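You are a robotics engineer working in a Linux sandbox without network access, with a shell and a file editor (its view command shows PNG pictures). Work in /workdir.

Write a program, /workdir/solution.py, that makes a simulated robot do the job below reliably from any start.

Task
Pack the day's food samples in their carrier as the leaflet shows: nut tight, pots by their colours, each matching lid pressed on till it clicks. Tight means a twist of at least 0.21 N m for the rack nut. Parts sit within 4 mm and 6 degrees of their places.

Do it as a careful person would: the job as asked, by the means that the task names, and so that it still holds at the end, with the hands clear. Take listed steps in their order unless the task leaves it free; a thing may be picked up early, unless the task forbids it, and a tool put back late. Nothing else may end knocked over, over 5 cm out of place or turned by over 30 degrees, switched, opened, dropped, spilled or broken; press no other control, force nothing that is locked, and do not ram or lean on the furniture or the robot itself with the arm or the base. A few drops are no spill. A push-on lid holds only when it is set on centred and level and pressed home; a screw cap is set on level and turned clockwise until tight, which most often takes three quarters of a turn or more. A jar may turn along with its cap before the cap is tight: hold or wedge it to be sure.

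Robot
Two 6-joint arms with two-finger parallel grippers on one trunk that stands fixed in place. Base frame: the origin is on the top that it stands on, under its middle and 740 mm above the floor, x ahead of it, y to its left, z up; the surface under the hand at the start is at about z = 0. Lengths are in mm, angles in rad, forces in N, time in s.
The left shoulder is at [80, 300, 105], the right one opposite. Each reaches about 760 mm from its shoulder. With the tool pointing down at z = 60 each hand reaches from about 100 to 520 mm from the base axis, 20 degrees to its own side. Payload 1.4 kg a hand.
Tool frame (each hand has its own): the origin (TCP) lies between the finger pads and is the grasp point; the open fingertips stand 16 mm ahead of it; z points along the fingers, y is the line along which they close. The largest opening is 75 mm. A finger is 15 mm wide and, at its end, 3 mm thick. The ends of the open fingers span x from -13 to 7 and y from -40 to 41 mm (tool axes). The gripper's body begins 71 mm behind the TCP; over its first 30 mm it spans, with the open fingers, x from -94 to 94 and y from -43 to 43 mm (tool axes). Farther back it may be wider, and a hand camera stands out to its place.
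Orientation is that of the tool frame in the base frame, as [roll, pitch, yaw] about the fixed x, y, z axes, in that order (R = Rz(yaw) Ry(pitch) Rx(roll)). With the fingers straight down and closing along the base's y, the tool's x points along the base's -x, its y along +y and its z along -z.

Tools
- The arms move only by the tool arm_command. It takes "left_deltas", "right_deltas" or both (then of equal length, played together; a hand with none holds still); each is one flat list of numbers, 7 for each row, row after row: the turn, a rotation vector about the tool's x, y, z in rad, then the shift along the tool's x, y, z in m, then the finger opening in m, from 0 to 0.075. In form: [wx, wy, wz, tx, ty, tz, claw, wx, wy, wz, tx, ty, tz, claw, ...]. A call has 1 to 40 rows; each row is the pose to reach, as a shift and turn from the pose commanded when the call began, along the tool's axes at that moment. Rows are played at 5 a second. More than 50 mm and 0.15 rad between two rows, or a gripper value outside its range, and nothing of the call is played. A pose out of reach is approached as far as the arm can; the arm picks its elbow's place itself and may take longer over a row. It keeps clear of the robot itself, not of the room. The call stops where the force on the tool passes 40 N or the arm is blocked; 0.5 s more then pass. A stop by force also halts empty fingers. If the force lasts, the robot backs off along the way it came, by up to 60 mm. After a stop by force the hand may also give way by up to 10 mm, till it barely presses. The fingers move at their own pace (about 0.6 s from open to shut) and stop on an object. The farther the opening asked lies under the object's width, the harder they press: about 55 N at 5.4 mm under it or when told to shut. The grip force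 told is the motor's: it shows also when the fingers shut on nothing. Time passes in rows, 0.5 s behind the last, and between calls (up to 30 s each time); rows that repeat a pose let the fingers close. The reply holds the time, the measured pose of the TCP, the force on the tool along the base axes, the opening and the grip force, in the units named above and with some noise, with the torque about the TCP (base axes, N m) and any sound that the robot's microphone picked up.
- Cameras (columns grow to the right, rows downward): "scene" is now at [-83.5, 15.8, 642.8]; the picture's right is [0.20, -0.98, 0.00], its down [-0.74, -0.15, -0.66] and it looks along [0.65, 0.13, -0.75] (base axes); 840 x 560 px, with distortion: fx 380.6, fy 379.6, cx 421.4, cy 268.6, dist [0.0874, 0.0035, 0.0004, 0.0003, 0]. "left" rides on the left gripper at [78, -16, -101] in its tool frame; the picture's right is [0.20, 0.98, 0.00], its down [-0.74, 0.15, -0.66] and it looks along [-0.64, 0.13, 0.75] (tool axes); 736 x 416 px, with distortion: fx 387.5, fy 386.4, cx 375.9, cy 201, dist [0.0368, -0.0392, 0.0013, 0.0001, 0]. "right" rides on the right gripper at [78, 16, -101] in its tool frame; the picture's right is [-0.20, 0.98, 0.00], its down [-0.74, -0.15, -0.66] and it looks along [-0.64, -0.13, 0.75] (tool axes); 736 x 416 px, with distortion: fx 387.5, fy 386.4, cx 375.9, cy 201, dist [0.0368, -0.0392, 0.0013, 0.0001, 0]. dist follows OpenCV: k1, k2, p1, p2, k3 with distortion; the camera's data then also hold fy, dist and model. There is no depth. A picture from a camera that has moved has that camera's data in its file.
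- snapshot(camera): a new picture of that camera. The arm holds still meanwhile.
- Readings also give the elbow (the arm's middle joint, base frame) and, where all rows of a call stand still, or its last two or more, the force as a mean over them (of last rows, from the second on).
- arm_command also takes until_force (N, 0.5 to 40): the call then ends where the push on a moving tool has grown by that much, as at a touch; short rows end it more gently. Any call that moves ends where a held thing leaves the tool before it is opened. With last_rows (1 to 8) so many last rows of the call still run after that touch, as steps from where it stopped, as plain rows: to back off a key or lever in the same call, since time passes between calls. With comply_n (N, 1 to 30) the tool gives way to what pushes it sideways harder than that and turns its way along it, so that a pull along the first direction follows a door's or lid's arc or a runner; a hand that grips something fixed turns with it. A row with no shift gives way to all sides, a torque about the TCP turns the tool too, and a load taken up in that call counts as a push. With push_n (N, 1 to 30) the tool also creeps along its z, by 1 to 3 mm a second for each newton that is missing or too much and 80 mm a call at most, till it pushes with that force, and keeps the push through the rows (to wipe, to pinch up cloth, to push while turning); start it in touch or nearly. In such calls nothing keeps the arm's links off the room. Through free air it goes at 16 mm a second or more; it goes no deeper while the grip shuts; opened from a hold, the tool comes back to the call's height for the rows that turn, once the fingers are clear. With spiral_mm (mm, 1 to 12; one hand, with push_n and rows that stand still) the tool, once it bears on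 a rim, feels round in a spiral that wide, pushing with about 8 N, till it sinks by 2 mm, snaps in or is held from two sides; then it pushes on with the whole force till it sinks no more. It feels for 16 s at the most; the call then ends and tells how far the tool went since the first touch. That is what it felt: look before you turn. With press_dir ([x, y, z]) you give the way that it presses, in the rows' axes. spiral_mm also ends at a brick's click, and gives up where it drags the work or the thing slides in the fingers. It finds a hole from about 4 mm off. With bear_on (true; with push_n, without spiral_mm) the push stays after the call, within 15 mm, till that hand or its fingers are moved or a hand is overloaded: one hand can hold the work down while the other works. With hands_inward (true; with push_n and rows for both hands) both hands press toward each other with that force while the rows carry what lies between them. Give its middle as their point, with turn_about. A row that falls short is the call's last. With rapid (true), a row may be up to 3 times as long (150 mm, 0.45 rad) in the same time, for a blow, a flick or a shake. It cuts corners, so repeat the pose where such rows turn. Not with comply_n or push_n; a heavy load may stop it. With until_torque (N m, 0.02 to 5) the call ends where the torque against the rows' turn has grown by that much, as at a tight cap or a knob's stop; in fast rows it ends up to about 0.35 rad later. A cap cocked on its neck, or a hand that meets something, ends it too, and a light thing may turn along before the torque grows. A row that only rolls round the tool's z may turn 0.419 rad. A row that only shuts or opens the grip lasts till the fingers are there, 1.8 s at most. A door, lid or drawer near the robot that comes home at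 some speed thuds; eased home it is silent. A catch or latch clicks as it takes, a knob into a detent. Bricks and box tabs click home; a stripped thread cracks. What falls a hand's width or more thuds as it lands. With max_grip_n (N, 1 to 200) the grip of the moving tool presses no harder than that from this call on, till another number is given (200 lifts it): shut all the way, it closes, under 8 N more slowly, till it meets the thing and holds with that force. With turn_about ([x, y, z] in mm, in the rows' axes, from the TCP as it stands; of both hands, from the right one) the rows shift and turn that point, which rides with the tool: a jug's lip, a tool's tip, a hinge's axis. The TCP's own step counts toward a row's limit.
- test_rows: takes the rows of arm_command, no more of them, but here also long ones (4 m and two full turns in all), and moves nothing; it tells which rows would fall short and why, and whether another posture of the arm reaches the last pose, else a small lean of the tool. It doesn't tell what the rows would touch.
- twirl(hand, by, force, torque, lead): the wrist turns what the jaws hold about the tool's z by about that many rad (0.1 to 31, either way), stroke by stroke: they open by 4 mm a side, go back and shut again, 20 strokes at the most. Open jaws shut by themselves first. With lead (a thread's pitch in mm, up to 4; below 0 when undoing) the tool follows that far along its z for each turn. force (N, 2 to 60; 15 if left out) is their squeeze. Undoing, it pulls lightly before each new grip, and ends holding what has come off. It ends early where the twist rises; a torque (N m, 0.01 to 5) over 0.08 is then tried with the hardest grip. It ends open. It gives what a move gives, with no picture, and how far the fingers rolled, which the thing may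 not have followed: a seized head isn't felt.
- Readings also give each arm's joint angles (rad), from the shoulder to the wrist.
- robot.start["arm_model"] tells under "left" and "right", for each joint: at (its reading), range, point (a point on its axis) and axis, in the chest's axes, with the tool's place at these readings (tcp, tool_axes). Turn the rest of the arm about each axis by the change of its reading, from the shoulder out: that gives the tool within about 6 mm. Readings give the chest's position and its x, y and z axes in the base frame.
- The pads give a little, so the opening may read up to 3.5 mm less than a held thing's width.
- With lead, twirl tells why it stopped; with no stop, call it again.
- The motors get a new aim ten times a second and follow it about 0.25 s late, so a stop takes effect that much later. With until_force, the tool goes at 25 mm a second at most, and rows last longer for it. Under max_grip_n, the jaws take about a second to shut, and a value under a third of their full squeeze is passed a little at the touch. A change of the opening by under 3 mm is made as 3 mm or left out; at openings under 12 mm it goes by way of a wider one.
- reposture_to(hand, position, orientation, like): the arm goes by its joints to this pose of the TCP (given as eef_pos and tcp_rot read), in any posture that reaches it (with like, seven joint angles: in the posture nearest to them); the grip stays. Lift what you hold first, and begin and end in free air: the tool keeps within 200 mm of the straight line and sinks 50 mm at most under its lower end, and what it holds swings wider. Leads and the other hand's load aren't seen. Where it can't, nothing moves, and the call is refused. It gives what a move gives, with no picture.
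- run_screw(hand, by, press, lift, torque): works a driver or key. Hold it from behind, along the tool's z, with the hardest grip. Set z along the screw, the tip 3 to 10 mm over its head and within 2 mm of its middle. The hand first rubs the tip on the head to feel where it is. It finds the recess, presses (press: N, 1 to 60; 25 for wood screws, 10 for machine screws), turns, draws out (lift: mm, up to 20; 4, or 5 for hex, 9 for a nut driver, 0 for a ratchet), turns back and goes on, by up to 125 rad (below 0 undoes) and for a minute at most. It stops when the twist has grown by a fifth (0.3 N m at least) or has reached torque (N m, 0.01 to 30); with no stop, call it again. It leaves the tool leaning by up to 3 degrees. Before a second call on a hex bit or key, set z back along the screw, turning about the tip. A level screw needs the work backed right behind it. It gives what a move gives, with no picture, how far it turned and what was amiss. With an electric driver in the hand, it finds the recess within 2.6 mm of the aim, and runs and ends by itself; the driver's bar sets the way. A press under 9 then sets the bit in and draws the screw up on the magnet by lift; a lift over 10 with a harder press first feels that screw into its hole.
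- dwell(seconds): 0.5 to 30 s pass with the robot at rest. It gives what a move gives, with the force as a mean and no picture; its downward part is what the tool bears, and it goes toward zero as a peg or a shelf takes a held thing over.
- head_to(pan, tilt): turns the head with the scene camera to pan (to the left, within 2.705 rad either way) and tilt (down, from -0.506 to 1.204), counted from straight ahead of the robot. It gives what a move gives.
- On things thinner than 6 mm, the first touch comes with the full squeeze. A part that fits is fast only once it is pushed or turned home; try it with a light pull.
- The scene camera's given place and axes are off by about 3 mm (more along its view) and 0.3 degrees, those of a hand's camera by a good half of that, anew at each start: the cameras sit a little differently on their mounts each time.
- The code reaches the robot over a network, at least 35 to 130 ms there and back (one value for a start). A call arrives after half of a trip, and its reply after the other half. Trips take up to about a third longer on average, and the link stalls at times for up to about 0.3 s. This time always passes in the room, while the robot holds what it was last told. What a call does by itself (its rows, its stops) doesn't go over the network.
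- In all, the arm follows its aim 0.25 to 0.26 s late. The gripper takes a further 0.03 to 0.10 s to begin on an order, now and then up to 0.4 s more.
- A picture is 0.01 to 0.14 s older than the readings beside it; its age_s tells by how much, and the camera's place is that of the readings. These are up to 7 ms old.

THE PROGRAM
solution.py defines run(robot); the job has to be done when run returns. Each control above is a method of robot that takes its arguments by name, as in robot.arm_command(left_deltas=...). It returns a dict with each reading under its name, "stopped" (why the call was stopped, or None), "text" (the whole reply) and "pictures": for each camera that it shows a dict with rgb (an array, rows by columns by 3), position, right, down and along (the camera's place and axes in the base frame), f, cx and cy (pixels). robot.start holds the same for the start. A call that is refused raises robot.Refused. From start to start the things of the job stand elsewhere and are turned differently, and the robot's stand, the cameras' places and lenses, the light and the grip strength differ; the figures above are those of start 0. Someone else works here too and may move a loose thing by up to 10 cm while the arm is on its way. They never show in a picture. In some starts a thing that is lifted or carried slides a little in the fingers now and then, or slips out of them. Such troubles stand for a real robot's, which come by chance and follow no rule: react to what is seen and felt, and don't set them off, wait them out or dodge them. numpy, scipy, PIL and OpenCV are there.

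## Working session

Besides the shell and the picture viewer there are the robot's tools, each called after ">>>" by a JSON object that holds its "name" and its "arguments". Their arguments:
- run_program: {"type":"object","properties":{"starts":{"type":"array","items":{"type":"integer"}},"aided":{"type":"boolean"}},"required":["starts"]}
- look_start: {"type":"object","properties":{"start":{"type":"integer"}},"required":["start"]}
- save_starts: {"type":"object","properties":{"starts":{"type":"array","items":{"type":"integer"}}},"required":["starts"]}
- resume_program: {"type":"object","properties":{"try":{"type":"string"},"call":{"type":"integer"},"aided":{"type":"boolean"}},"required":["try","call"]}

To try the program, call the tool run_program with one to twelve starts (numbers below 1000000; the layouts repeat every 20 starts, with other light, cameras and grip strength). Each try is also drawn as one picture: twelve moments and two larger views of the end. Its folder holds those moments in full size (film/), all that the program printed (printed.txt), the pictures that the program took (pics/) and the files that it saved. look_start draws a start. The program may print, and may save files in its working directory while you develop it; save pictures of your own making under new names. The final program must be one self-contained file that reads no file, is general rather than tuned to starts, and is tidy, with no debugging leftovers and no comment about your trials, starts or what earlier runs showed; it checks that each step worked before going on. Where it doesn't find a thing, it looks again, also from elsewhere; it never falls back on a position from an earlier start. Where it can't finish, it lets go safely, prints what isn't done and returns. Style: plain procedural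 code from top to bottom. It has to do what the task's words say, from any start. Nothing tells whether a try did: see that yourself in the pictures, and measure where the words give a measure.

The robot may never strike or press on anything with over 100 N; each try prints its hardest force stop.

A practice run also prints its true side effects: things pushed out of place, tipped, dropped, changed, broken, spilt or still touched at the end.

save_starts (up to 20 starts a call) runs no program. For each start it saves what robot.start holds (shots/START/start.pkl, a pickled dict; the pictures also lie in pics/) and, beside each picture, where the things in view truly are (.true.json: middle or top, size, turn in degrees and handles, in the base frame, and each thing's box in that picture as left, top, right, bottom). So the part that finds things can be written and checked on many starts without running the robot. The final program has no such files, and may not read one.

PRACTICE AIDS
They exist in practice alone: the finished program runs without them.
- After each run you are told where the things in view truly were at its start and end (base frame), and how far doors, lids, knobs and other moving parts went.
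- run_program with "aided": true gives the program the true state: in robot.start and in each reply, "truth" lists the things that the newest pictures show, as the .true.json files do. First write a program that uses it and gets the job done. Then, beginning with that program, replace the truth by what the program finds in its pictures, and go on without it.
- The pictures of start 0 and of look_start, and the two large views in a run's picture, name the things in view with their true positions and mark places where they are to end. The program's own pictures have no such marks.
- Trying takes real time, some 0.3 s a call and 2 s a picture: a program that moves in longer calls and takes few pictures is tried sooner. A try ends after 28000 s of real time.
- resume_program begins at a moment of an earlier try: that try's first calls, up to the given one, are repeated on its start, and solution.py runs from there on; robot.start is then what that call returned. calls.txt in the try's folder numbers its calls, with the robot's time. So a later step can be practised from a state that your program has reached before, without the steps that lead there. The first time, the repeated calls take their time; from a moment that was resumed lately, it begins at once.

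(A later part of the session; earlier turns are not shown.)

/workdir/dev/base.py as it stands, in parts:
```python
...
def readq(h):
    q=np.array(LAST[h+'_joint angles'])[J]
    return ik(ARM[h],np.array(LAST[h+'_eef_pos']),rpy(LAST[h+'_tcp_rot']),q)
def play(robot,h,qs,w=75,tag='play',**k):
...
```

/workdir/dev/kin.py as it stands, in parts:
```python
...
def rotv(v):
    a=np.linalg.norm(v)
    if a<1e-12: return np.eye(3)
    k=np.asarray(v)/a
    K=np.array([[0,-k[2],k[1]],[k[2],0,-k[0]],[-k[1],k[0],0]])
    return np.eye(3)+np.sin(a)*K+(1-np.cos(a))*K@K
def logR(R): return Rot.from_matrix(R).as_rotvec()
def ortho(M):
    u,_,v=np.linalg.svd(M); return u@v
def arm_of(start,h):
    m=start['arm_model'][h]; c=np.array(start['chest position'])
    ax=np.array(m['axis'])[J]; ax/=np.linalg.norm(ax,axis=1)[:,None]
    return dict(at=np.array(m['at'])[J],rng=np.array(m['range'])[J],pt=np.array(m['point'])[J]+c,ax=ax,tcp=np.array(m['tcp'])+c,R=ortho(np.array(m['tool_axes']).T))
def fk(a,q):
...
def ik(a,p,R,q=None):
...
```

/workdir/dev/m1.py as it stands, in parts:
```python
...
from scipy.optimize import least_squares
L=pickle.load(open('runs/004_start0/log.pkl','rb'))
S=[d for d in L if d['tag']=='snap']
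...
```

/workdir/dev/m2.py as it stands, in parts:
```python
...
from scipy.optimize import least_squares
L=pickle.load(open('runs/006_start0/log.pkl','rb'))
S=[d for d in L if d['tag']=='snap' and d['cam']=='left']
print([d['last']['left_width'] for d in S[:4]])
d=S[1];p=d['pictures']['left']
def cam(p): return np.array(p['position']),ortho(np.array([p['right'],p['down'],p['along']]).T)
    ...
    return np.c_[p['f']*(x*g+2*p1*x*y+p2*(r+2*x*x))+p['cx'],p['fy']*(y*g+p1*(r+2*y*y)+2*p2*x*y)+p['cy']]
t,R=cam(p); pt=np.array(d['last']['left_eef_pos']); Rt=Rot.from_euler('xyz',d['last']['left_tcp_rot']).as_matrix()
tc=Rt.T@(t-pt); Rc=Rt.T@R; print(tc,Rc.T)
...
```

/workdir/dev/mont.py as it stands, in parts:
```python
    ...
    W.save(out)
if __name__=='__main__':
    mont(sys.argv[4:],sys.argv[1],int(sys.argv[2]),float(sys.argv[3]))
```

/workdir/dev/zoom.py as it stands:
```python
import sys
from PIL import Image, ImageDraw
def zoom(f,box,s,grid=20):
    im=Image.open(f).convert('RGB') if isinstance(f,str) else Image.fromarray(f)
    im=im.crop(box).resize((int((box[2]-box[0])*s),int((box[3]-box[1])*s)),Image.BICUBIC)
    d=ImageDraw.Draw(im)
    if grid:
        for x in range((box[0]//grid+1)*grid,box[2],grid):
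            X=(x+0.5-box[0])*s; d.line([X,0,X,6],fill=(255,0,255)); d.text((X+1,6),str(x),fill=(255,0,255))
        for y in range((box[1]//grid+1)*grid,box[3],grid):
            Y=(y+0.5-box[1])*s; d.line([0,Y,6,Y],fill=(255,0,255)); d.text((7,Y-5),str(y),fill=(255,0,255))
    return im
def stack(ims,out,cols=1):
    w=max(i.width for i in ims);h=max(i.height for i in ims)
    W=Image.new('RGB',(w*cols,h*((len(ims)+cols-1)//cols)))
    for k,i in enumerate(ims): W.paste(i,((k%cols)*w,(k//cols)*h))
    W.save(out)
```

```bash
cd /workdir
cat > dev/vis0.py <<'EOF'
import numpy as np, cv2
from kin import *
def pose(R=np.eye(3),t=(0,0,0)):
    T=np.eye(4);T[:3,:3]=R;T[:3,3]=t;return T
def inv(T): return pose(T[:3,:3].T,-T[:3,:3].T@T[:3,3])
def apply(T,X): return np.asarray(X)@T[:3,:3].T+T[:3,3]
def nudge(v): return pose(rotv(v[3:]),v[:3])
def flat(x,y,z,yaw): return pose(rotv([0,0,yaw]),(x,y,z))
def campose(p): return pose(ortho(np.array([p['right'],p['down'],p['along']]).T),p['position'])
def project(p,Y):
    z=np.maximum(Y[...,2],1.0);x=Y[...,0]/z;y=Y[...,1]/z;k1,k2,p1,p2,k3=p['dist'];r=np.minimum(x*x+y*y,3.0);g=1+r*(k1+r*(k2+r*k3))
    return np.stack([p['f']*(x*g+2*p1*x*y+p2*(r+2*x*x))+p['cx'],p['fy']*(y*g+p1*(r+2*y*y)+2*p2*x*y)+p['cy']],-1)
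HUE={'red':(1,-.5,-.5),'green':(-.5,1,-.5),'blue':(-.7,-.1,.8),'yellow':(.5,.5,-1),'any':(0,0,0),'light':(.58,.58,.58),'dark':(-.58,-.58,-.58),'ice':(-.8,.1,.7)}
def unit(v):
    v=np.asarray(v,float);return v/np.maximum(np.linalg.norm(v,axis=-1,keepdims=True),1e-9)
def line(a,b,out,kind,n):
    a,b=np.array(a,float),np.array(b,float);s=(np.arange(n)[:,None]+.5)/n
    return np.c_[a+s*(b-a),np.tile(np.r_[unit(b-a),out,unit(HUE[kind]),1],(n,1))]
def rect(x0,x1,y0,y1,z,kind,nx,ny):
    x0,x1=sorted((x0,x1));y0,y1=sorted((y0,y1))
    return np.vstack([line((x0,y0,z),(x1,y0,z),(0,-1,0),kind,nx),line((x0,y1,z),(x1,y1,z),(0,1,0),kind,nx),line((x0,y0,z),(x0,y1,z),(-1,0,0),kind,ny),line((x1,y0,z),(x1,y1,z),(1,0,0),kind,ny)])
def ring(x,y,z,r,kind,n,eye,side=0,up=0):
    a=np.arange(n)*2*np.pi/n;d=np.c_[np.cos(a),np.sin(a),0*a];X=[x,y,z]+r*d
    out=d if not up else np.tile([0,0,up],(n,1))
    ok=np.ones(n) if not side else side*np.sum(unit((eye-X)*[1,1,0])*d,1)>0.15
    return np.c_[X,np.cross([0,0,1],d),out,np.tile(unit(HUE[kind]),(n,1)),ok]
def limbs(x,y,z0,z1,r,kind,n,eye):
    d=eye[:2]-[x,y];a=np.arctan2(d[1],d[0]);b=np.arccos(min(1,r/np.linalg.norm(d)))
    o=[np.array([np.cos(a+s*b),np.sin(a+s*b),0]) for s in (-1,1)]
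    return np.vstack([line([x,y,z0]+r*u,[x,y,z1]+r*u,u,kind,n) for u in o])
G0=dict(carrier=dict(H=50.7,xi=78.5,lx0=80.9,lx1=98.7,ly0=52.6,ly1=94.4,F=8.5,px=90.5,ph=63.5,pr=3.8,sr=3.8,tr=4.,bx=58.8,by=13.6,bh=19.6,cy=67.5,lw=86,lh=24.6,st=3.),
 rack=dict(hx=50,hy=38,hr=24,t=3,px=90,pr=4.5,tr=10.5,ti=4.6,tz=41),
 pack=dict(sx=62,sw=4,sw2=4,sy=18,r=3),
 pot=dict(fr=20.5,fz=63,b0=37,b1=54,br=22.3,ri=21,r0=21.5),
 lid=dict(r=25.5,r0=25.5,h=12),nut=dict(r=13.4,r0=13.6,ri=4,h=14))
LAB={'red':(-1,1),'blue':(1,1),'green':(-1,-1),'yellow':(1,-1)}
def edges(kind,col,eye,P):
    g=type('o',(),P);E=[]
    if kind=='carrier':
        for c,(a,b) in LAB.items(): E.append(rect(a*g.lx0,a*g.lx1,b*g.ly0,b*g.ly1,g.H,c,5,10))
        for a in (-1,1):
            E+=[line((a*100,-50,g.H),(a*100,50,g.H),(a,0,0),'any',10),line((a*g.xi,-50,g.H),(a*g.xi,50,g.H),(-a,0,0),'any',10),limbs(a*g.px,0,g.H+2,g.ph-2,g.pr,'any',3,eye),ring(a*g.px,0,g.H,g.pr,'any',8,eye,1),ring(a*g.px,0,g.ph,g.pr-1,'any',8,eye,-1)]
            E+=[line((-75,a*95,g.lh),(75,a*95,g.lh),(0,a,0),'any',12),line((-75,a*g.lw,g.lh),(75,a*g.lw,g.lh),(0,-a,0),'any',12)]
            E+=[line((a*g.bx,-11,g.bh),(a*g.bx,11,g.bh),(-a,0,0),'any',4)]
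            for b in (-1,1): E+=[line((a*62,b*g.by,g.bh),(a*76,b*g.by,g.bh),(0,b,0),'any',3),line((a*62,b*g.cy,g.bh),(a*76,b*g.cy,g.bh),(0,-b,0),'any',3)]
        E+=[limbs(0,0,20,88,g.sr,'any',10,eye),limbs(0,0,94,102,g.tr,'any',3,eye),ring(0,0,105,g.st,'any',10,eye,-1),ring(0,0,g.F,g.sr,'any',10,eye,1)]
    if kind=='rack':
        E.append(rect(-100,100,-67.5,67.5,g.t,'any',24,16))
        for a in (-1,1):
            E.append(ring(a*g.px,0,g.t,g.pr,'any',10,eye))
            for b in (-1,1): E.append(ring(a*g.hx,b*g.hy,g.t,g.hr,'any',28,eye))
        E+=[ring(0,0,g.tz,g.tr,'any',20,eye),ring(0,0,g.tz,g.ti,'dark',12,eye),ring(0,0,g.t,g.tr,'dark',20,eye,1),limbs(0,0,6,38,g.tr,'dark',6,eye)]
    if kind=='pack':
        for x,w in ((-g.sx,g.sw),(0,g.sw2),(g.sx,g.sw)): E.append(rect(x-w,x+w,-g.sy,g.sy,22,'light',2,8))
        for a in (-1,1):
            for o,h,l,n in ((np.array([0,a,0]),25,70,20),(np.array([a,0,0]),76,19,6)):
                u=np.cross([0,0,1],o); far=eye@o<h; z=22-g.r if far else g.r; c=o*(h-g.r)+[0,0,z]
                v=eye-c; v=unit(v-u*(v@u)); m=np.cross(u,v); m*=np.sign(m@o)
                E.append(line(c+g.r*m-l*u,c+g.r*m+l*u,m,'ice',n))
    if kind=='pot':
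        E+=[ring(0,0,g.fz,g.fr,'yellow',40,eye,-1),ring(0,0,66,g.ri,'any',40,eye,1),ring(0,0,g.b0,g.br,col,40,eye,1,-1),ring(0,0,g.b1,g.br,col,40,eye,1,1),limbs(0,0,g.b0+1,g.b1-3,g.br,col,3,eye),ring(0,0,0,g.r0,'any',30,eye,1,-1),ring(0,0,66,22.5,'any',40,eye,-1)]
    if kind=='lid':
        E+=[ring(0,0,g.h,g.r,col,48,eye,-1),ring(0,0,g.h,g.r,'any',48,eye,1),ring(0,0,0,g.r0,col,48,eye,1,-1),limbs(0,0,2,10,g.r,col,2,eye)]
    if kind=='nut':
        E+=[ring(0,0,g.h,g.r,'any',36,eye),ring(0,0,g.h,g.ri,'dark',14,eye),ring(0,0,0,g.r0,'dark',36,eye,1,-1)]
    return np.vstack(E)
def solids(kind):
    if kind=='carrier': return [('box',(a*89.2,0,25),(10.3,94.5,25)) for a in (-1,1)]+[('box',(0,a*90.5,12),(79,4,12)) for a in (-1,1)]+[('cyl',(0,0,56),(3,3,48))]
    if kind=='rack': return [('box',(0,0,1.2),(99.5,67,1.2)),('cyl',(0,0,21),(10,10,19.5))]
    if kind=='pack': return [('box',(0,0,11),(73,22,10))]
    if kind=='pot': return [('cyl',(0,0,31),(20,20,31))]
    if kind=='lid': return [('cyl',(0,0,6),(24.5,24.5,5.5))]
    if kind=='nut': return [('cyl',(0,0,7),(12.5,12.5,6.5))]
def hidden(X,eye,sol,grow=0):
    h=np.zeros(len(X),bool)
    for k,c,s in sol:
        s=np.array(s)+grow;o=(X-c)/s;d=(eye-X)/s;d=np.where(np.abs(d)<1e-9,1e-9,d)
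        a=(-np.sign(d)-o)/d;b=(np.sign(d)-o)/d
        if k=='box': t0=a.max(1);t1=b.min(1)
        else:
            A=(d[:,:2]**2).sum(1);B=(d[:,:2]*o[:,:2]).sum(1);C=(o[:,:2]**2).sum(1)-1;D=B*B-A*C;r=np.sqrt(np.maximum(D,0))
            t0=np.maximum((-B-r)/A,a[:,2]);t1=np.where(D>0,np.minimum((-B+r)/A,b[:,2]),-1)
        h|=(t1>np.maximum(t0,0))&(t0<1)
    return h
def fingermask(p,Tct,w):
    m=np.zeros(p['rgb'].shape[:2],np.uint8)
    for s in(-1,1):
        for V in ([(6,0,16),(6,2.5,16),(-5.5,0,16),(-5.5,2.5,16),(6.5,0,-13),(6.5,8,-13),(-22,1,-13),(-22,8,-13)],[(6.5,0,-13),(6.5,8,-13),(-22,1,-13),(-22,8,-13),(6.5,25,-52),(7,3,-64),(7,25,-64),(-50,4,-60),(-50,25,-60),(-70,25,-75),(-70,4,-75)]):
            V=(np.array(V)+[0,w/2,0])*[1,s,1]; cv2.fillConvexPoly(m,cv2.convexHull(np.int32(project(p,apply(Tct,V)))),1)
    m[350:]=1
    return cv2.dilate(m,np.ones((13,13),np.uint8))>0
def search(p,img,T,E,R):
    Y=apply(T,E[:,:3]);u=project(p,Y);t=unit(project(p,apply(T,E[:,:3]+.3*E[:,3:6]))-u);n=np.c_[-t[:,1],t[:,0]]
    n*=np.sign(np.sum(n*(project(p,apply(T,E[:,:3]+.3*E[:,6:9]))-u),1))[:,None]
    s=np.arange(-R-1,R+1.01,.5);pts=u[:,None]+s[:,None]*n[:,None]
    prof=sum(cv2.remap(img,*np.float32(pts+k*t[:,None]).transpose(2,0,1),cv2.INTER_LINEAR,borderMode=cv2.BORDER_REPLICATE) for k in(-1,0,1))/3
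    d=prof[:,:-2]-prof[:,2:];W=E[:,9:12]
    r=np.where(W.any(1)[:,None],np.einsum('nsk,nk->ns',d,W),np.linalg.norm(d,axis=2));s=s[1:-1]
    pk=(r[:,1:-1]>=r[:,:-2])&(r[:,1:-1]>r[:,2:]);sc=np.where(pk,np.sqrt(np.maximum(r[:,1:-1],0))*np.exp(-(s[1:-1]/R)**2),0);i=sc.argmax(1)+1;k=np.arange(len(i))
    a,b,c=r[k,i-1],r[k,i],r[k,i+1];off=s[i]+.25*(a-c)/np.minimum(a-2*b+c,-1e-6)
    return u+off[:,None]*n,n,np.where(sc.max(1)>0,b,0)
def draw(p,items,s=2):
    im=cv2.resize(p['rgb'],None,fx=s,fy=s,interpolation=cv2.INTER_CUBIC)
    for u,c in items:
        for q in u: cv2.circle(im,tuple(int(round(v)) for v in ((q+.5)*s-.5)*16),20,c,-1,cv2.LINE_AA,4)
    return im
EOF
cat > dev/cal.py <<'EOF'
import sys; sys.path.insert(0,'dev')
from vis0 import *
import pickle,copy
from scipy.optimize import least_squares
from PIL import Image
from zoom import stack
NAME={'sample carrier':('carrier',None),'cold pack':('pack',None),'pot rack':('rack',None),'rack nut':('nut',None),'lentil sample pot':('pot','red'),'omelette sample pot':('pot','blue'),'salad sample pot':('pot','green'),'custard sample pot':('pot','yellow')}
for c in LAB: NAME[c+' pot lid']=('lid',c)
def truth(ts): return [(*NAME[t['name']],flat(*t['centre'][:2],t['foot_top_z'][0],np.radians(t['yaw']))) for t in ts if t['name'] in NAME]
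def load(run):
    L=pickle.load(open(run+'/log.pkl','rb')); V=[]
    for d in L:
        if d['tag']=='snap' and d['cam']!='scene':
            h=d['cam'];p=d['pictures'][h];l=d['last'];Tt=pose(Rot.from_euler('xyz',l[h+'_tcp_rot']).as_matrix(),l[h+'_eef_pos']);C=campose(p)
            V.append(dict(p=p,h=h,C=C.copy(),C0=C,Tt=Tt,q=np.array(l[h+'_joint angles'])[J],img=cv2.GaussianBlur(np.float32(p['rgb']),(0,0),.7),mask=fingermask(p,inv(C)@Tt,l[h+'_width'])))
    return L,V
def visible(v,O,i,G):
    k,c,T=O[i];eye=apply(inv(T),v['C'][:3,3]);E=edges(k,c,eye,G[k]);ok=E[:,12]>0;Xw=apply(T,E[:,:3])
    for j,(k2,_,T2) in enumerate(O): ok&=~hidden(apply(inv(T2),Xw),apply(inv(T2),v['C'][:3,3]),solids(k2),0 if j==i else 3.5)
    Y=apply(inv(v['C']),Xw);u=project(v['p'],Y);H,W=v['mask'].shape
    ok&=(Y[:,2]>20)&(Y[:,2]<380)&(u[:,0]>6)&(u[:,0]<W-7)&(u[:,1]>6)&(u[:,1]<H-7)
    ok[ok]&=~v['mask'][np.int32(u[ok,1]),np.int32(u[ok,0])]
    return E,ok
def fitcam(v,O,G,Rs=(16,12,8,5,3,2)):
    for R in Rs:
        X=[];U=[];N=[];w=[]
        for i in range(len(O)):
            E,ok=visible(v,O,i,G)
            if R>6: ok&=E[:,9:12].any(1)
            if ok.sum()<5: continue
            u,n,s=search(v['p'],v['img'],inv(v['C'])@O[i][2],E[ok],R);X.append(apply(O[i][2],E[ok,:3]));U.append(u);N.append(n);w.append(np.clip(s/20,0,1))
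        if not X: return 0
        X,U,N,w=map(np.concatenate,(X,U,N,w));C=v['C']
        f=lambda x: np.r_[w*np.sum(N*(project(v['p'],apply(inv(C@nudge(x)),X))-U),1),x/[5,5,5,.05,.05,.05]]
        r=least_squares(f,np.zeros(6),loss='cauchy',f_scale=R/5,x_scale=[1,1,1,.01,.01,.01]);v['C']=C@nudge(r.x)
    return len(X)
def show(v,O,G):
    it=[]
    for i in range(len(O)):
        E,ok=visible(v,O,i,G);it.append((project(v['p'],apply(inv(v['C'])@O[i][2],E[ok,:3])),(255,0,255)))
    return Image.fromarray(draw(v['p'],it,2)[:700])
if __name__=='__main__':
    L,V=load('runs/004_start0');O=truth(L[0]['truth'])
    for v in V:
        n=fitcam(v,O,G0);D=v['C']@inv(v['C0']);print(v['h'],n,(v['C'][:3,3]-v['C0'][:3,3]).round(1),np.degrees(logR(D[:3,:3])).round(2))
    stack([show(V[i],O,G0) for i in (10,17)],'v/a.png')
EOF
time python3 dev/cal.py
```

```text
left 451 [-0.5 -3.5  0.2] [ 1.1  -0.66 -0.84]
left 362 [-2.  1. -3.] [ 0.11 -1.04 -0.75]
left 470 [-4.9 -5.6 -0.6] [ 1.47 -1.36 -0.6 ]
left 370 [-0.4 -6.2  0.4] [ 1.47 -0.91 -0.47]
left 509 [-2.2 -2.7 -3.5] [ 0.9  -0.68 -1.16]
left 505 [ 0.9 -2.5  2.4] [ 1.09 -0.85 -0.69]
left 294 [-1.3 -2.6 -0.9] [ 0.56 -0.12 -1.22]
left 503 [ 0.2 -2.2  1.9] [ 0.95 -1.04 -0.68]
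left 438 [-1.4 -3.4  2.6] [ 0.94 -1.22 -1.07]
left 413 [ 5.6 -6.4  5.8] [ 1.67  1.29 -0.78]
left 309 [ 3.1 -6.9  3.7] [ 1.73  1.17 -0.54]
left 172 [ 1.5 -2.4 -0.5] [ 0.58  0.21 -1.45]
left 335 [ 0.7 -2.3  1.4] [ 0.83  0.13 -0.41]
left 288 [ 1.1 -3.7 -1.3] [ 0.35  0.52 -1.27]
left 235 [2.7 2.5 3.6] [-0.05  0.76 -1.63]
right 212 [-14.5   7.3  -5.2] [ 1.74 -5.53 -1.65]
right 517 [-15.7   8.4  -6.6] [ 3.01 -5.01 -1.67]
right 593 [-14.5  10.5  -9.2] [ 0.57 -4.07 -0.32]
right 537 [-13.   -9.7 -24.2] [ 4.09 -5.66  0.03]
right 490 [ -6.    5.2 -16.1] [-0.88 -3.3  -0.23]
right 565 [-15.5 -37.1 -20.7] [ 8.83 -4.67  3.17]
right 264 [-10.1  -1.6   3.9] [ 1.   -0.96 -0.77]
right 256 [-16.8  -0.8   4.4] [-1.33 -1.64 -0.38]
right 566 [  6.6 -19.2  -0.8] [2.82 1.9  0.99]
right 190 [  4.3 -31.5  20.3] [-0.61  0.24  0.81]
right 141 [-15.4 -10.9   9.9] [ 2.27 -0.91  2.26]
real	0m7.611s
user	0m7.264s
sys	0m0.346s
```

View /workdir/v/a.png

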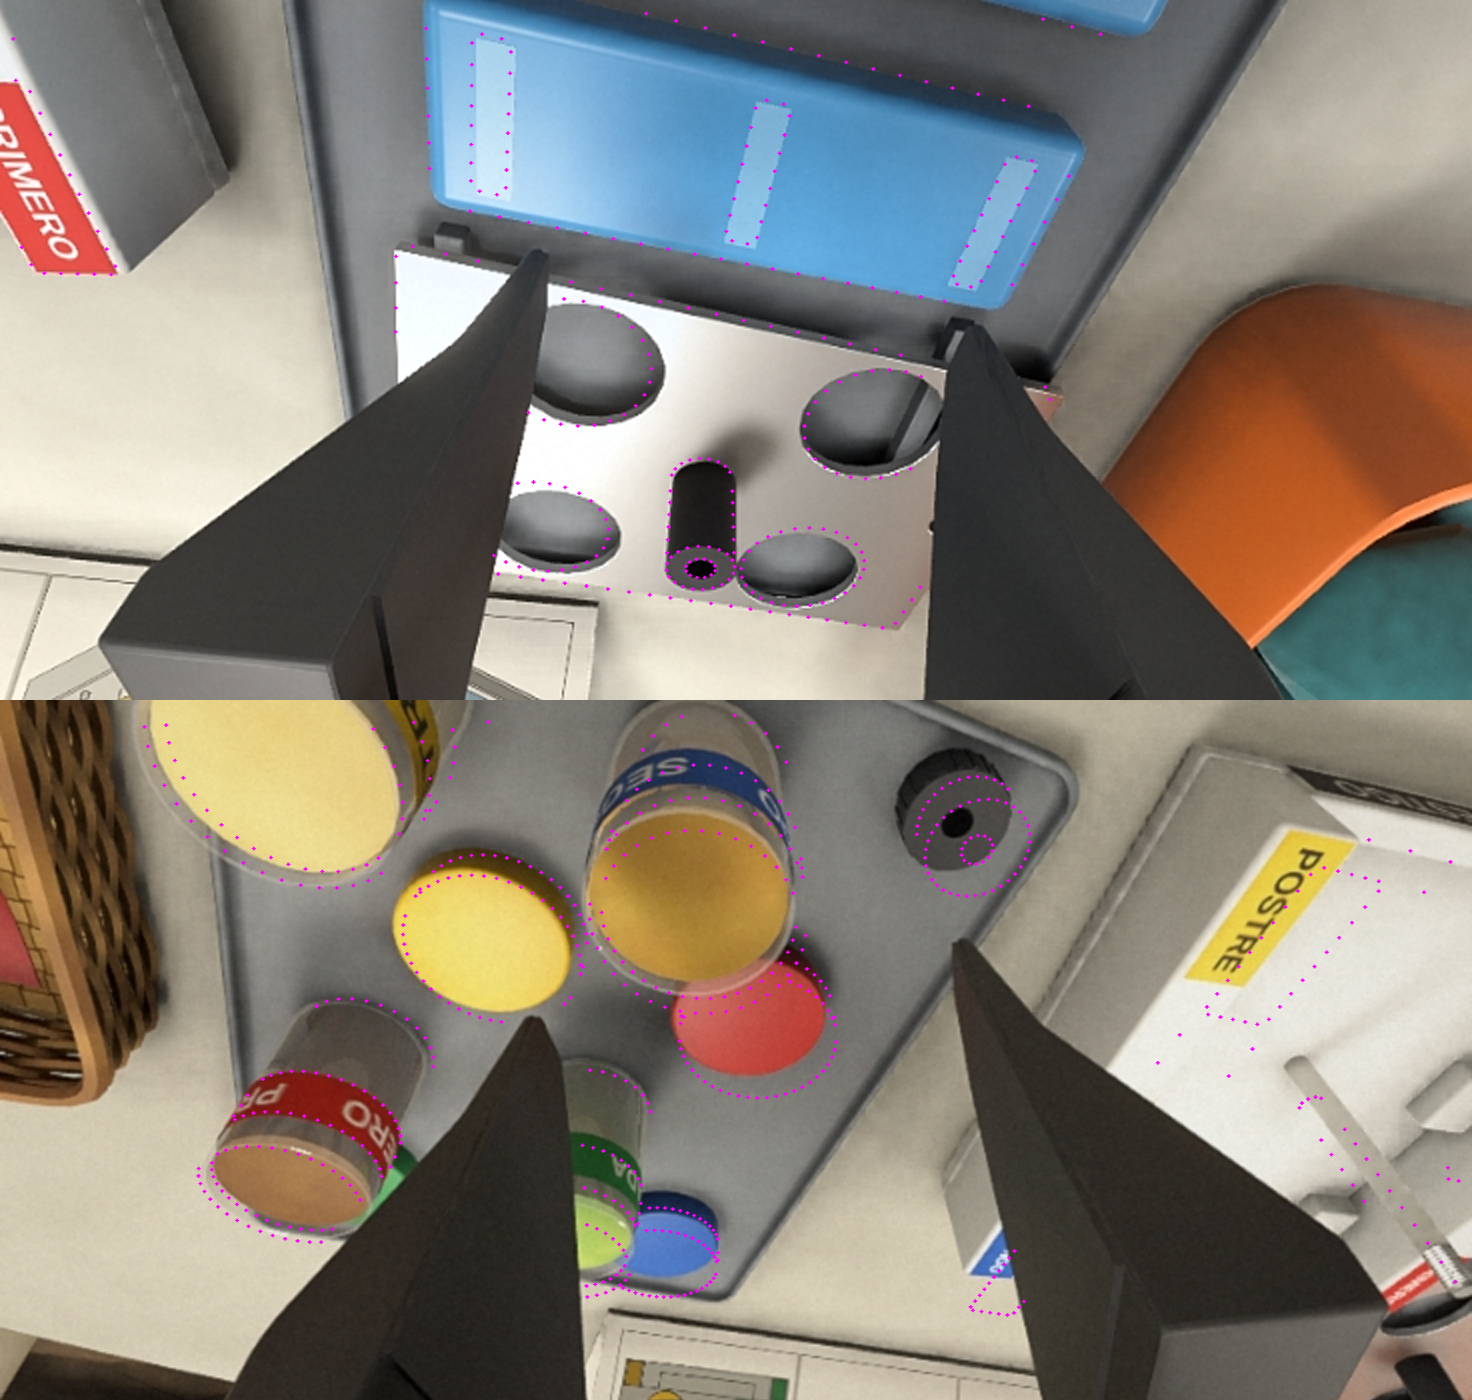

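```bash
cd /workdir; cat > dev/cal2.py <<'EOF'
import sys; sys.path.insert(0,'dev')
from cal import *
from scipy.sparse import lil_matrix
def coarse(v,O,G,R=60):
    b=cv2.GaussianBlur(v['img'],(0,0),2.5);gx=cv2.Sobel(b,cv2.CV_32F,1,0)/8;gy=cv2.Sobel(b,cv2.CV_32F,0,1)/8
    gx[v['mask']]=0;gy[v['mask']]=0
    gx,gy=[np.pad(g,((R+60,R+60),(R+60,R+60),(0,0))) for g in (gx,gy)]
    best=(-1,)
    Es=[]
    for i in range(len(O)):
        E,ok=visible(v,O,i,G);ok&=E[:,9:12].any(1);E=E[ok][::2];T=O[i][2];Es.append(np.c_[apply(T,E[:,:3]),E[:,3:6]@T[:3,:3].T,E[:,6:9]@T[:3,:3].T,E[:,9:]])
    E=np.vstack(Es)
    if len(E)<5: return
    for roll in np.radians([-4,-2,0,2,4]):
        T=inv(v['C']@nudge(np.r_[0,0,0,0,0,roll]));p=v['p']
        u=project(p,apply(T,E[:,:3]));t=unit(project(p,apply(T,E[:,:3]+.3*E[:,3:6]))-u);n=np.c_[-t[:,1],t[:,0]];n*=np.sign(np.sum(n*(project(p,apply(T,E[:,:3]+.3*E[:,6:9]))-u),1))[:,None]
        S=0
        for a,m,w in zip(np.int32(np.round(u))+60,n,E[:,9:12]):
            sl=np.s_[a[1]:a[1]+2*R+1:2,a[0]:a[0]+2*R+1:2];S=S+np.tanh(-(gx[sl]*m[0]+gy[sl]*m[1])@w/4)
        k=np.unravel_index(S.argmax(),S.shape)
        if S.max()>best[0]: best=(S.max(),roll,k[1]*2-R,k[0]*2-R,u.mean(0))
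    _,roll,du,dv,c=best;K=lambda u:unit([(u[0]-p['cx'])/p['f'],(u[1]-p['cy'])/p['f'],1])
    v['C']=v['C']@nudge(np.r_[0,0,0,0,0,roll])@nudge(np.r_[0,0,0,np.cross(K(c+[du,dv]),K(c))])
def bundle(V,O,G,R,free):
    M=[]
    for a,v in enumerate(V):
        for i in range(len(O)):
            if (v.get('run'),i) in SKIP: continue
            E,ok=visible(v,O,i,G)
            if ok.sum()<8: continue
            u,n,s=search(v['p'],v['img'],inv(v['C'])@O[i][2],E[ok],R);w=np.clip(s/20,0,1)
            T=inv(v['C'])@O[i][2];eye=inv(T)[:3,3];k,c,_=O[i]
            f=lambda T,X:w*np.sum(n*(project(v['p'],apply(T,X))-u),1)
            X=E[ok,:3];r0=f(T,X);Jm={}
            for j in range(6):
                d=np.zeros(6);d[j]=1e-4;Jm[('c',a,j)]=(f(inv(v['C']@nudge(d))@O[i][2],X)-r0)/1e-4
                if j in(0,1,5): Jm[('o',i,j)]=(f(T@nudge(d),X)-r0)/1e-4
            for g in G[k]:
                if g in free.get(k,()): Jm[('g',k,g)]=(f(T,edges(k,c,eye,{**G[k],g:G[k][g]+1e-3})[ok,:3])-r0)/1e-3
            M.append((r0,Jm))
    keys=sorted({k for _,Jm in M for k in Jm},key=str);ix={k:i for i,k in enumerate(keys)}
    A=np.zeros((sum(len(r) for r,_ in M),len(keys)));b=np.concatenate([r for r,_ in M]);o=0
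    for r,Jm in M:
        for k,c in Jm.items(): A[o:o+len(r),ix[k]]=c
        o+=len(r)
    pr=np.array([{'c':[1/5,1/.05],'o':[1/.1,1/.002],'g':[1,1]}[k[0]][0 if k[0]=='g' else k[2]//3] for k in keys]);x=np.zeros(len(keys))
    for it in range(8):
        e=b+A@x;w=1/(1+(e/(R/5))**2);x=-np.linalg.solve((A.T*w)@A+np.diag(pr**2)*.1,(A.T*w)@b)
    for a,v in enumerate(V): v['C']=v['C']@nudge(np.array([x[ix[('c',a,j)]] if ('c',a,j) in ix else 0 for j in range(6)]))
    for i in range(len(O)): O[i]=(*O[i][:2],O[i][2]@nudge(np.array([x[ix[('o',i,j)]] if ('o',i,j) in ix else 0 for j in range(6)])))
    for k in keys:
        if k[0]=='g': G[k[1]][k[2]]+=x[ix[k]]
    print(R,len(b),'med',np.median(np.abs(e)).round(3))
SKIP={(6,4)}
if __name__=='__main__':
    L,V=load('runs/004_start0');O=truth(L[0]['truth']);V=V[:-1]
    L2,V2=load('runs/006_start0');V2=[v for k,v in enumerate(V2) if k in(2,4,6,10,11,12,13,14,15,16,17,18,19,20,21,23,24,25)]
    for v in V2: v['run']=6
    V+=V2
    G=copy.deepcopy(G0);G['rack'].update(hx=46.5,hy=40.5);G['pack'].update(sx=61)
    for v in V:
        coarse(v,O,G);n=fitcam(v,O,G,(14,10,8,6,4,3))
    for R in (6,6,5,4,3,3,2,2,2):
        bundle(V,O,G,R,{k:[g for g in G[k] if g not in('h','tz')] for k in G})
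        for v in V: fitcam(v,O,G,(R+3,R))
    for k in G: print(k,{a:round(float(b),2) for a,b in G[k].items()})
    for v in V:
        D=v['C']@inv(v['C0']);print(v['h'],fitcam(v,O,G,(2,)),(v['C'][:3,3]-v['C0'][:3,3]).round(1),np.degrees(logR(D[:3,:3])).round(2))
    for o in O: print(o[0],o[1],o[2][:3,3].round(1),np.degrees(logR(o[2][:3,:3]))[2].round(1))
    pickle.dump((G,O,[{k:v[k] for k in('h','C','C0','Tt','q')} for v in V]),open('dev/cal.pkl','wb'))
    stack([show(V[i],O,G) for i in (10,17)],'v/a.png')
EOF
time python3 dev/cal2.py
```

```text
6 15874 med 0.163
6 15877 med 0.158
5 15875 med 0.146
4 15876 med 0.14
3 15870 med 0.131
3 15870 med 0.129
2 15872 med 0.119
2 15868 med 0.118
2 15887 med 0.118
carrier {'H': 50.29, 'xi': 77.56, 'lx0': 80.34, 'lx1': 98.18, 'ly0': 52.25, 'ly1': 94.19, 'F': 9.95, 'px': 89.2, 'ph': 63.71, 'pr': 4.01, 'sr': 3.98, 'tr': 4.01, 'bx': 58.28, 'by': 13.05, 'bh': 21.14, 'cy': 67.19, 'lw': 85.79, 'lh': 24.95, 'st': 3.05}
rack {'hx': 46.09, 'hy': 40.12, 'hr': 23.49, 't': 4.42, 'px': 89.2, 'pr': 4.73, 'tr': 10.9, 'ti': 4.61, 'tz': 41.0}
pack {'sx': 60.17, 'sw': 4.02, 'sw2': 4.04, 'sy': 18.07, 'r': 5.34}
pot {'fr': 21.01, 'fz': 62.22, 'b0': 38.26, 'b1': 56.0, 'br': 22.77, 'ri': 22.52, 'r0': 20.21}
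lid {'r': 25.05, 'r0': 25.06, 'h': 12.0}
nut {'r': 14.02, 'r0': 13.94, 'ri': 4.13, 'h': 14.0}
left 446 [-1.8 -2.3 -1.8] [ 0.75 -1.05 -0.79]
left 362 [-1.7 -1.8 -2. ] [ 0.77 -1.03 -0.6 ]
left 458 [-2.1 -2.6 -1.8] [ 0.9  -0.96 -0.89]
left 379 [-0.9 -1.9 -0.8] [ 0.76 -1.04 -0.44]
left 506 [-2.3 -3.  -3.6] [ 0.97 -0.77 -1.07]
left 500 [ 0.3 -0.9 -0.1] [ 0.62 -0.79 -0.54]
left 294 [-2.3 -3.5 -3.5] [ 0.97 -0.61 -1.06]
left 501 [ 0.1 -0.8 -0.1] [ 0.57 -0.86 -0.51]
left 434 [-0.5 -2.2  0.2] [ 0.53 -0.81 -0.94]
left 410 [-1.4 -0.9 -1.1] [ 0.6  -0.53 -0.97]
left 313 [-1.4 -1.5 -0.6] [ 0.52 -0.36 -0.97]
left 171 [ 0.1 -2.6 -0.1] [ 0.67 -0.3  -0.92]
left 339 [-0.3  0.6  0.7] [ 0.34 -0.35 -0.48]
left 294 [ 0.3 -2.6 -0.8] [ 0.3   0.1  -1.01]
left 235 [ 0.2 -1.8 -0. ] [ 0.44 -0.11 -0.72]
right 211 [-14.    5.7  -6.5] [ 2.05 -5.55 -1.57]
right 516 [-16.    8.2  -7.1] [ 3.03 -5.08 -1.71]
right 608 [-16.5   7.9  -6.8] [ 3.21 -4.76 -1.65]
right 592 [-19.5   9.5  -7.1] [ 4.25 -3.79 -1.65]
right 516 [-19.7   9.5  -6.8] [ 4.18 -3.73 -1.56]
right 575 [-19.9   9.7  -7.4] [ 4.31 -3.81 -1.68]
right 231 [-22.6  11.3  -5.3] [ 4.65 -2.45 -1.61]
right 251 [-24.5  12.   -4.8] [ 4.56 -2.42 -1.31]
right 573 [-20.   13.2   0.5] [ 4.2  -3.19 -1.21]
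right 309 [-24.4   7.4  -3.2] [ 4.66 -2.01 -1.74]
left 374 [-0.7 -0.8 -0.8] [ 0.92 -1.24 -0.45]
left 303 [-0.7 -0.7 -0.8] [ 0.89 -1.26 -0.45]
left 330 [-0.8 -0.9 -0.7] [ 0.95 -1.26 -0.45]
left 357 [-1.3 -1.2 -1.3] [ 0.34 -0.6  -0.97]
left 292 [-1.4 -2.2 -0.7] [ 0.33 -0.43 -0.84]
left 289 [-0.5 -2.2 -1.4] [ 0.27 -0.48 -0.86]
left 198 [-1.5 -1.  -2.4] [ 0.42 -0.61 -0.64]
left 141 [-1.1 -0.9 -3. ] [ 0.5  -0.76 -0.72]
left 241 [-1.3 -0.9 -2.7] [ 0.43 -0.73 -0.65]
right 533 [-15.5   9.8  -5.6] [ 3.91 -4.57 -1.63]
right 255 [-15.5   9.9  -5.2] [ 3.85 -4.43 -1.8 ]
right 514 [-15.8  10.9  -6. ] [ 3.82 -4.57 -1.79]
right 478 [-14.1   8.9  -4.9] [ 3.22 -4.97 -1.38]
right 359 [-11.1   6.   -3.7] [ 2.8  -5.85 -1.15]
right 146 [-10.7   3.3  -5. ] [-1.54 -6.44 -0.84]
right 551 [-12.    6.9  -6.3] [ 2.46 -5.75 -1.68]
right 358 [-11.9   6.9  -5.7] [ 2.39 -5.67 -1.55]
right 548 [-11.9   7.   -6.3] [ 2.44 -5.78 -1.7 ]
carrier None [282.1  60.2   0. ] -81.8
pack None [252.8 309.    4. ] -91.8
pack None [325.  306.7   4. ] -91.8
rack None [441.5 312.1  12. ] 85.4
pot red [ 380.9 -260.4    4. ] -92.0
pot blue [ 253.7 -176.2    4. ] -92.0
pot green [ 383.8 -180.6    4. ] -92.0
pot yellow [ 251.  -256.1    4. ] -92.0
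nut None [ 237.  -108.6    4. ] -100.0
lid red [ 320.1 -138.3    4. ] -92.0
lid blue [ 455.3 -132.8    4. ] -92.0
lid green [ 450.7 -262.8    4. ] -92.0
lid yellow [ 317.1 -223.1    4. ] -92.0
real	1m15.337s
user	1m19.990s
sys	0m1.775s
```

View /workdir/v/a.png

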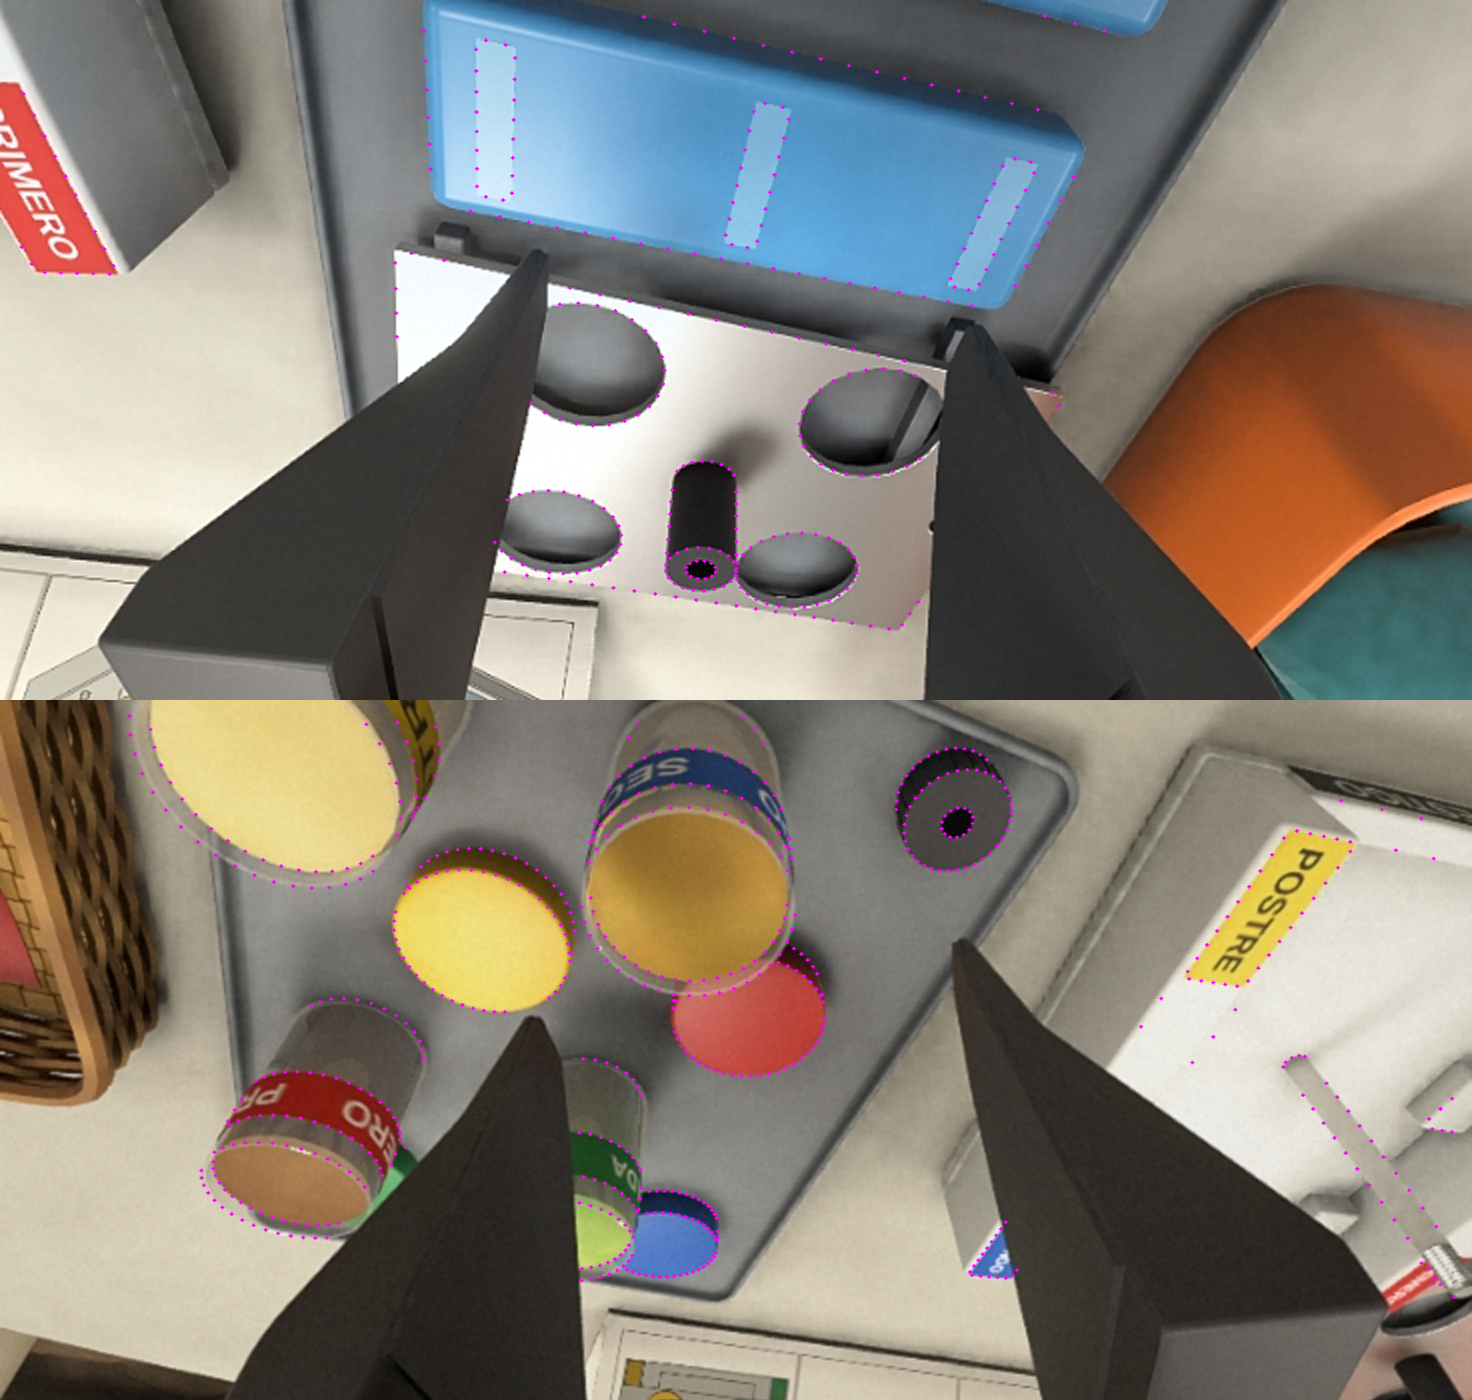

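```bash
cd /workdir
cat > dev/k1.py <<'EOF'
import sys; sys.path.insert(0,'dev')
from vis0 import *
import pickle
from scipy.optimize import least_squares
np.set_printoptions(linewidth=200,precision=2,suppress=True)
G,O,V=pickle.load(open('dev/cal.pkl','rb'))
s=pickle.load(open('shots/0/start.pkl','rb'))
# last direction of each joint
dirs=[]
for run,sel in (('runs/004_start0',None),('runs/006_start0',(2,4,6,10,11,12,13,14,15,16,17,18,19,20,21,23,24,25))):
    L=pickle.load(open(run+'/log.pkl','rb'));last={};play={'left':np.zeros(6),'right':np.zeros(6)};D=[]
    for d in L:
        if 'q' in d:
            h=d['hand']
            if h in last: play[h]=np.clip(play[h]+(d['q']-last[h])/.005,-1,1)
            last[h]=d['q']
        if d['tag']=='snap' and d['cam']!='scene': D.append(play[d['cam']].copy())
    dirs+=D[:-1] if sel is None else [D[k] for k in sel]
def grav(a,q):
    p,R,Jm,P,A=fk(a,q); m=[(1.4,(P[1]+P[2])/2,2),(1.0,(P[2]+P[3])/2,3),(.45,P[4],4),(.4,P[5],5),(.7,P[5]+R[:,2]*50,6)]
    return np.array([sum(w*np.cross(c-P[j],[0,0,-9.8])@A[j]/1000 for w,c,k in m if k>j) for j in range(6)])
for h in('left','right'):
    a=arm_of(s,h);W=[(v,d) for v,d in zip(V,dirs) if v['h']==h and not(h=='right' and np.degrees(logR((v['C']@inv(v['C0']))[:3,:3]))[0]<0)]
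    for v,d in W: v['q']=ik(a,v['Tt'][:3,3],v['Tt'][:3,:3],v['q']); v['g']=grav(a,v['q'])
    for use in [(0,0,0),(1,0,0),(1,1,0),(1,1,1)]:
        def res(x):
            o=[]
            for v,d in W:
                p,R,*_=fk(a,v['q']+x[:6]+use[0]*x[6:12]*v['g']+use[1]*x[12:18]*d)
                T=nudge(use[2]*x[24:30])@pose(R,p)@nudge(x[18:24]);Tt=v['C']@inv(v['C0'])@v['Tt'];o.append(np.r_[T[:3,3]-Tt[:3,3],logR(T[:3,:3]@Tt[:3,:3].T)*300])
            return np.r_[np.ravel(o)/.3,x/np.r_[[.05]*6,[.02]*6,[.01]*6,2,2,2,.004,.004,.004,2,2,2,.01,.01,.01]]
        r=least_squares(res,np.zeros(30),x_scale='jac');e=r.fun[:-30].reshape(-1,6)*.3
        print(h,use,'rms mm',np.sqrt((e[:,:3]**2).mean(0)),'deg',np.degrees(np.sqrt((e[:,3:]**2).mean(0))/300))
        print('   off',np.degrees(r.x[:6]),'flex',r.x[6:12]*1000,'back',r.x[12:18]*1000,'\n   mount',r.x[18:21],np.degrees(r.x[21:24]),'base',r.x[24:27],np.degrees(r.x[27:]))
    print(W[0][0]['g'])
EOF
python3 dev/k1.py
```

```text
left (0, 0, 0) rms mm [0.82 0.63 0.92] deg [0.42 0.33 0.21]
   off [ 0.46  0.02  0.82 -1.13  0.86 -0.28] flex [ 0.  0. -0. -0. -0. -0.] back [ 0. -0.  0.  0. -0.  0.] 
   mount [ 1.46 -1.92 -2.79] [0.09 0.08 0.02] base [0. 0. 0.] [0. 0. 0.]
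left (1, 0, 0) rms mm [0.56 0.59 1.  ] deg [0.35 0.21 0.2 ]
   off [ 0.46 -0.6  -1.65 -1.06  0.74 -0.28] flex [  0.     1.37   8.74 -10.65 252.64   0.  ] back [-0.  0. -0. -0. -0.  0.] 
   mount [ 1.12 -1.9  -3.03] [0.06 0.09 0.02] base [0. 0. 0.] [0. 0. 0.]
left (1, 1, 0) rms mm [0.39 0.64 0.91] deg [0.35 0.2  0.07]
   off [ 0.48 -0.65 -1.97 -0.98  0.83 -0.27] flex [ -0.     1.39   9.21   0.38 156.33  -0.  ] back [-2.12 -1.46 -0.19 -1.7  -1.97 -1.55] 
   mount [ 1.03 -1.74 -2.12] [0.03 0.16 0.02] base [0. 0. 0.] [0. 0. 0.]
left (1, 1, 1) rms mm [0.33 0.33 0.36] deg [0.07 0.06 0.07]
   off [-0.21  0.33  1.75 -0.84  0.49 -0.57] flex [  0.     0.85  -3.34  15.09 -37.82  -0.  ] back [-2.45 -0.71  0.01 -1.1  -2.62 -1.62] 
   mount [ 0.63 -1.55 -0.01] [-0.18 -0.08  0.02] base [ 0.8  -0.45  0.15] [-0.03 -1.06 -0.38]
[0.   7.4  5.19 0.19 0.01 0.  ]
right (0, 0, 0) rms mm [2.78 4.37 3.06] deg [0.45 0.37 0.2 ]
   off [ 2.98 -2.69  1.82 -4.16  0.55  4.5 ] flex [ 0.  0.  0. -0.  0.  0.] back [-0. -0.  0.  0. -0.  0.] 
   mount [ 6.17 -2.49  1.27] [-0.58 -0.46  0.05] base [0. 0. 0.] [0. 0. 0.]
right (1, 0, 0) rms mm [2.17 4.27 2.03] deg [0.24 0.44 0.19]
   off [ 2.66 -5.79  0.54 -3.91  0.14  4.18] flex [  0.     4.9    6.67 -18.18  -4.92  -0.  ] back [ 0. -0. -0. -0. -0.  0.] 
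   mount [ 3.54 -0.74  3.65] [-0.03 -0.2   0.03] base [0. 0. 0.] [0. 0. 0.]
right (1, 1, 0) rms mm [2.06 4.04 2.01] deg [0.27 0.43 0.18]
   off [ 2.69 -5.76 -1.52 -3.22  0.31  4.32] flex [ -0.     4.87  11.48 -23.77  57.49  -0.  ] back [ 0.68  1.48  1.77 -1.15 -4.64 -3.16] 
   mount [ 3.67 -0.78  6.24] [-0.13 -0.2   0.04] base [0. 0. 0.] [0. 0. 0.]
right (1, 1, 1) rms mm [0.39 0.3  0.28] deg [0.07 0.09 0.07]
   off [ 3.12 -0.01  0.57 -5.58 -0.37  1.82] flex [ 0.    0.57 -1.35 13.81 -1.14  0.  ] back [-2.87 -0.41 -0.9  -1.57 -1.41 -1.52] 
   mount [ 0.23  1.77 -2.2 ] [-0.13 -0.12 -0.01] base [-6.74 -1.55  0.39] [ 0.03 -0.73 -2.89]
[0.   9.05 5.22 0.26 0.01 0.  ]
```

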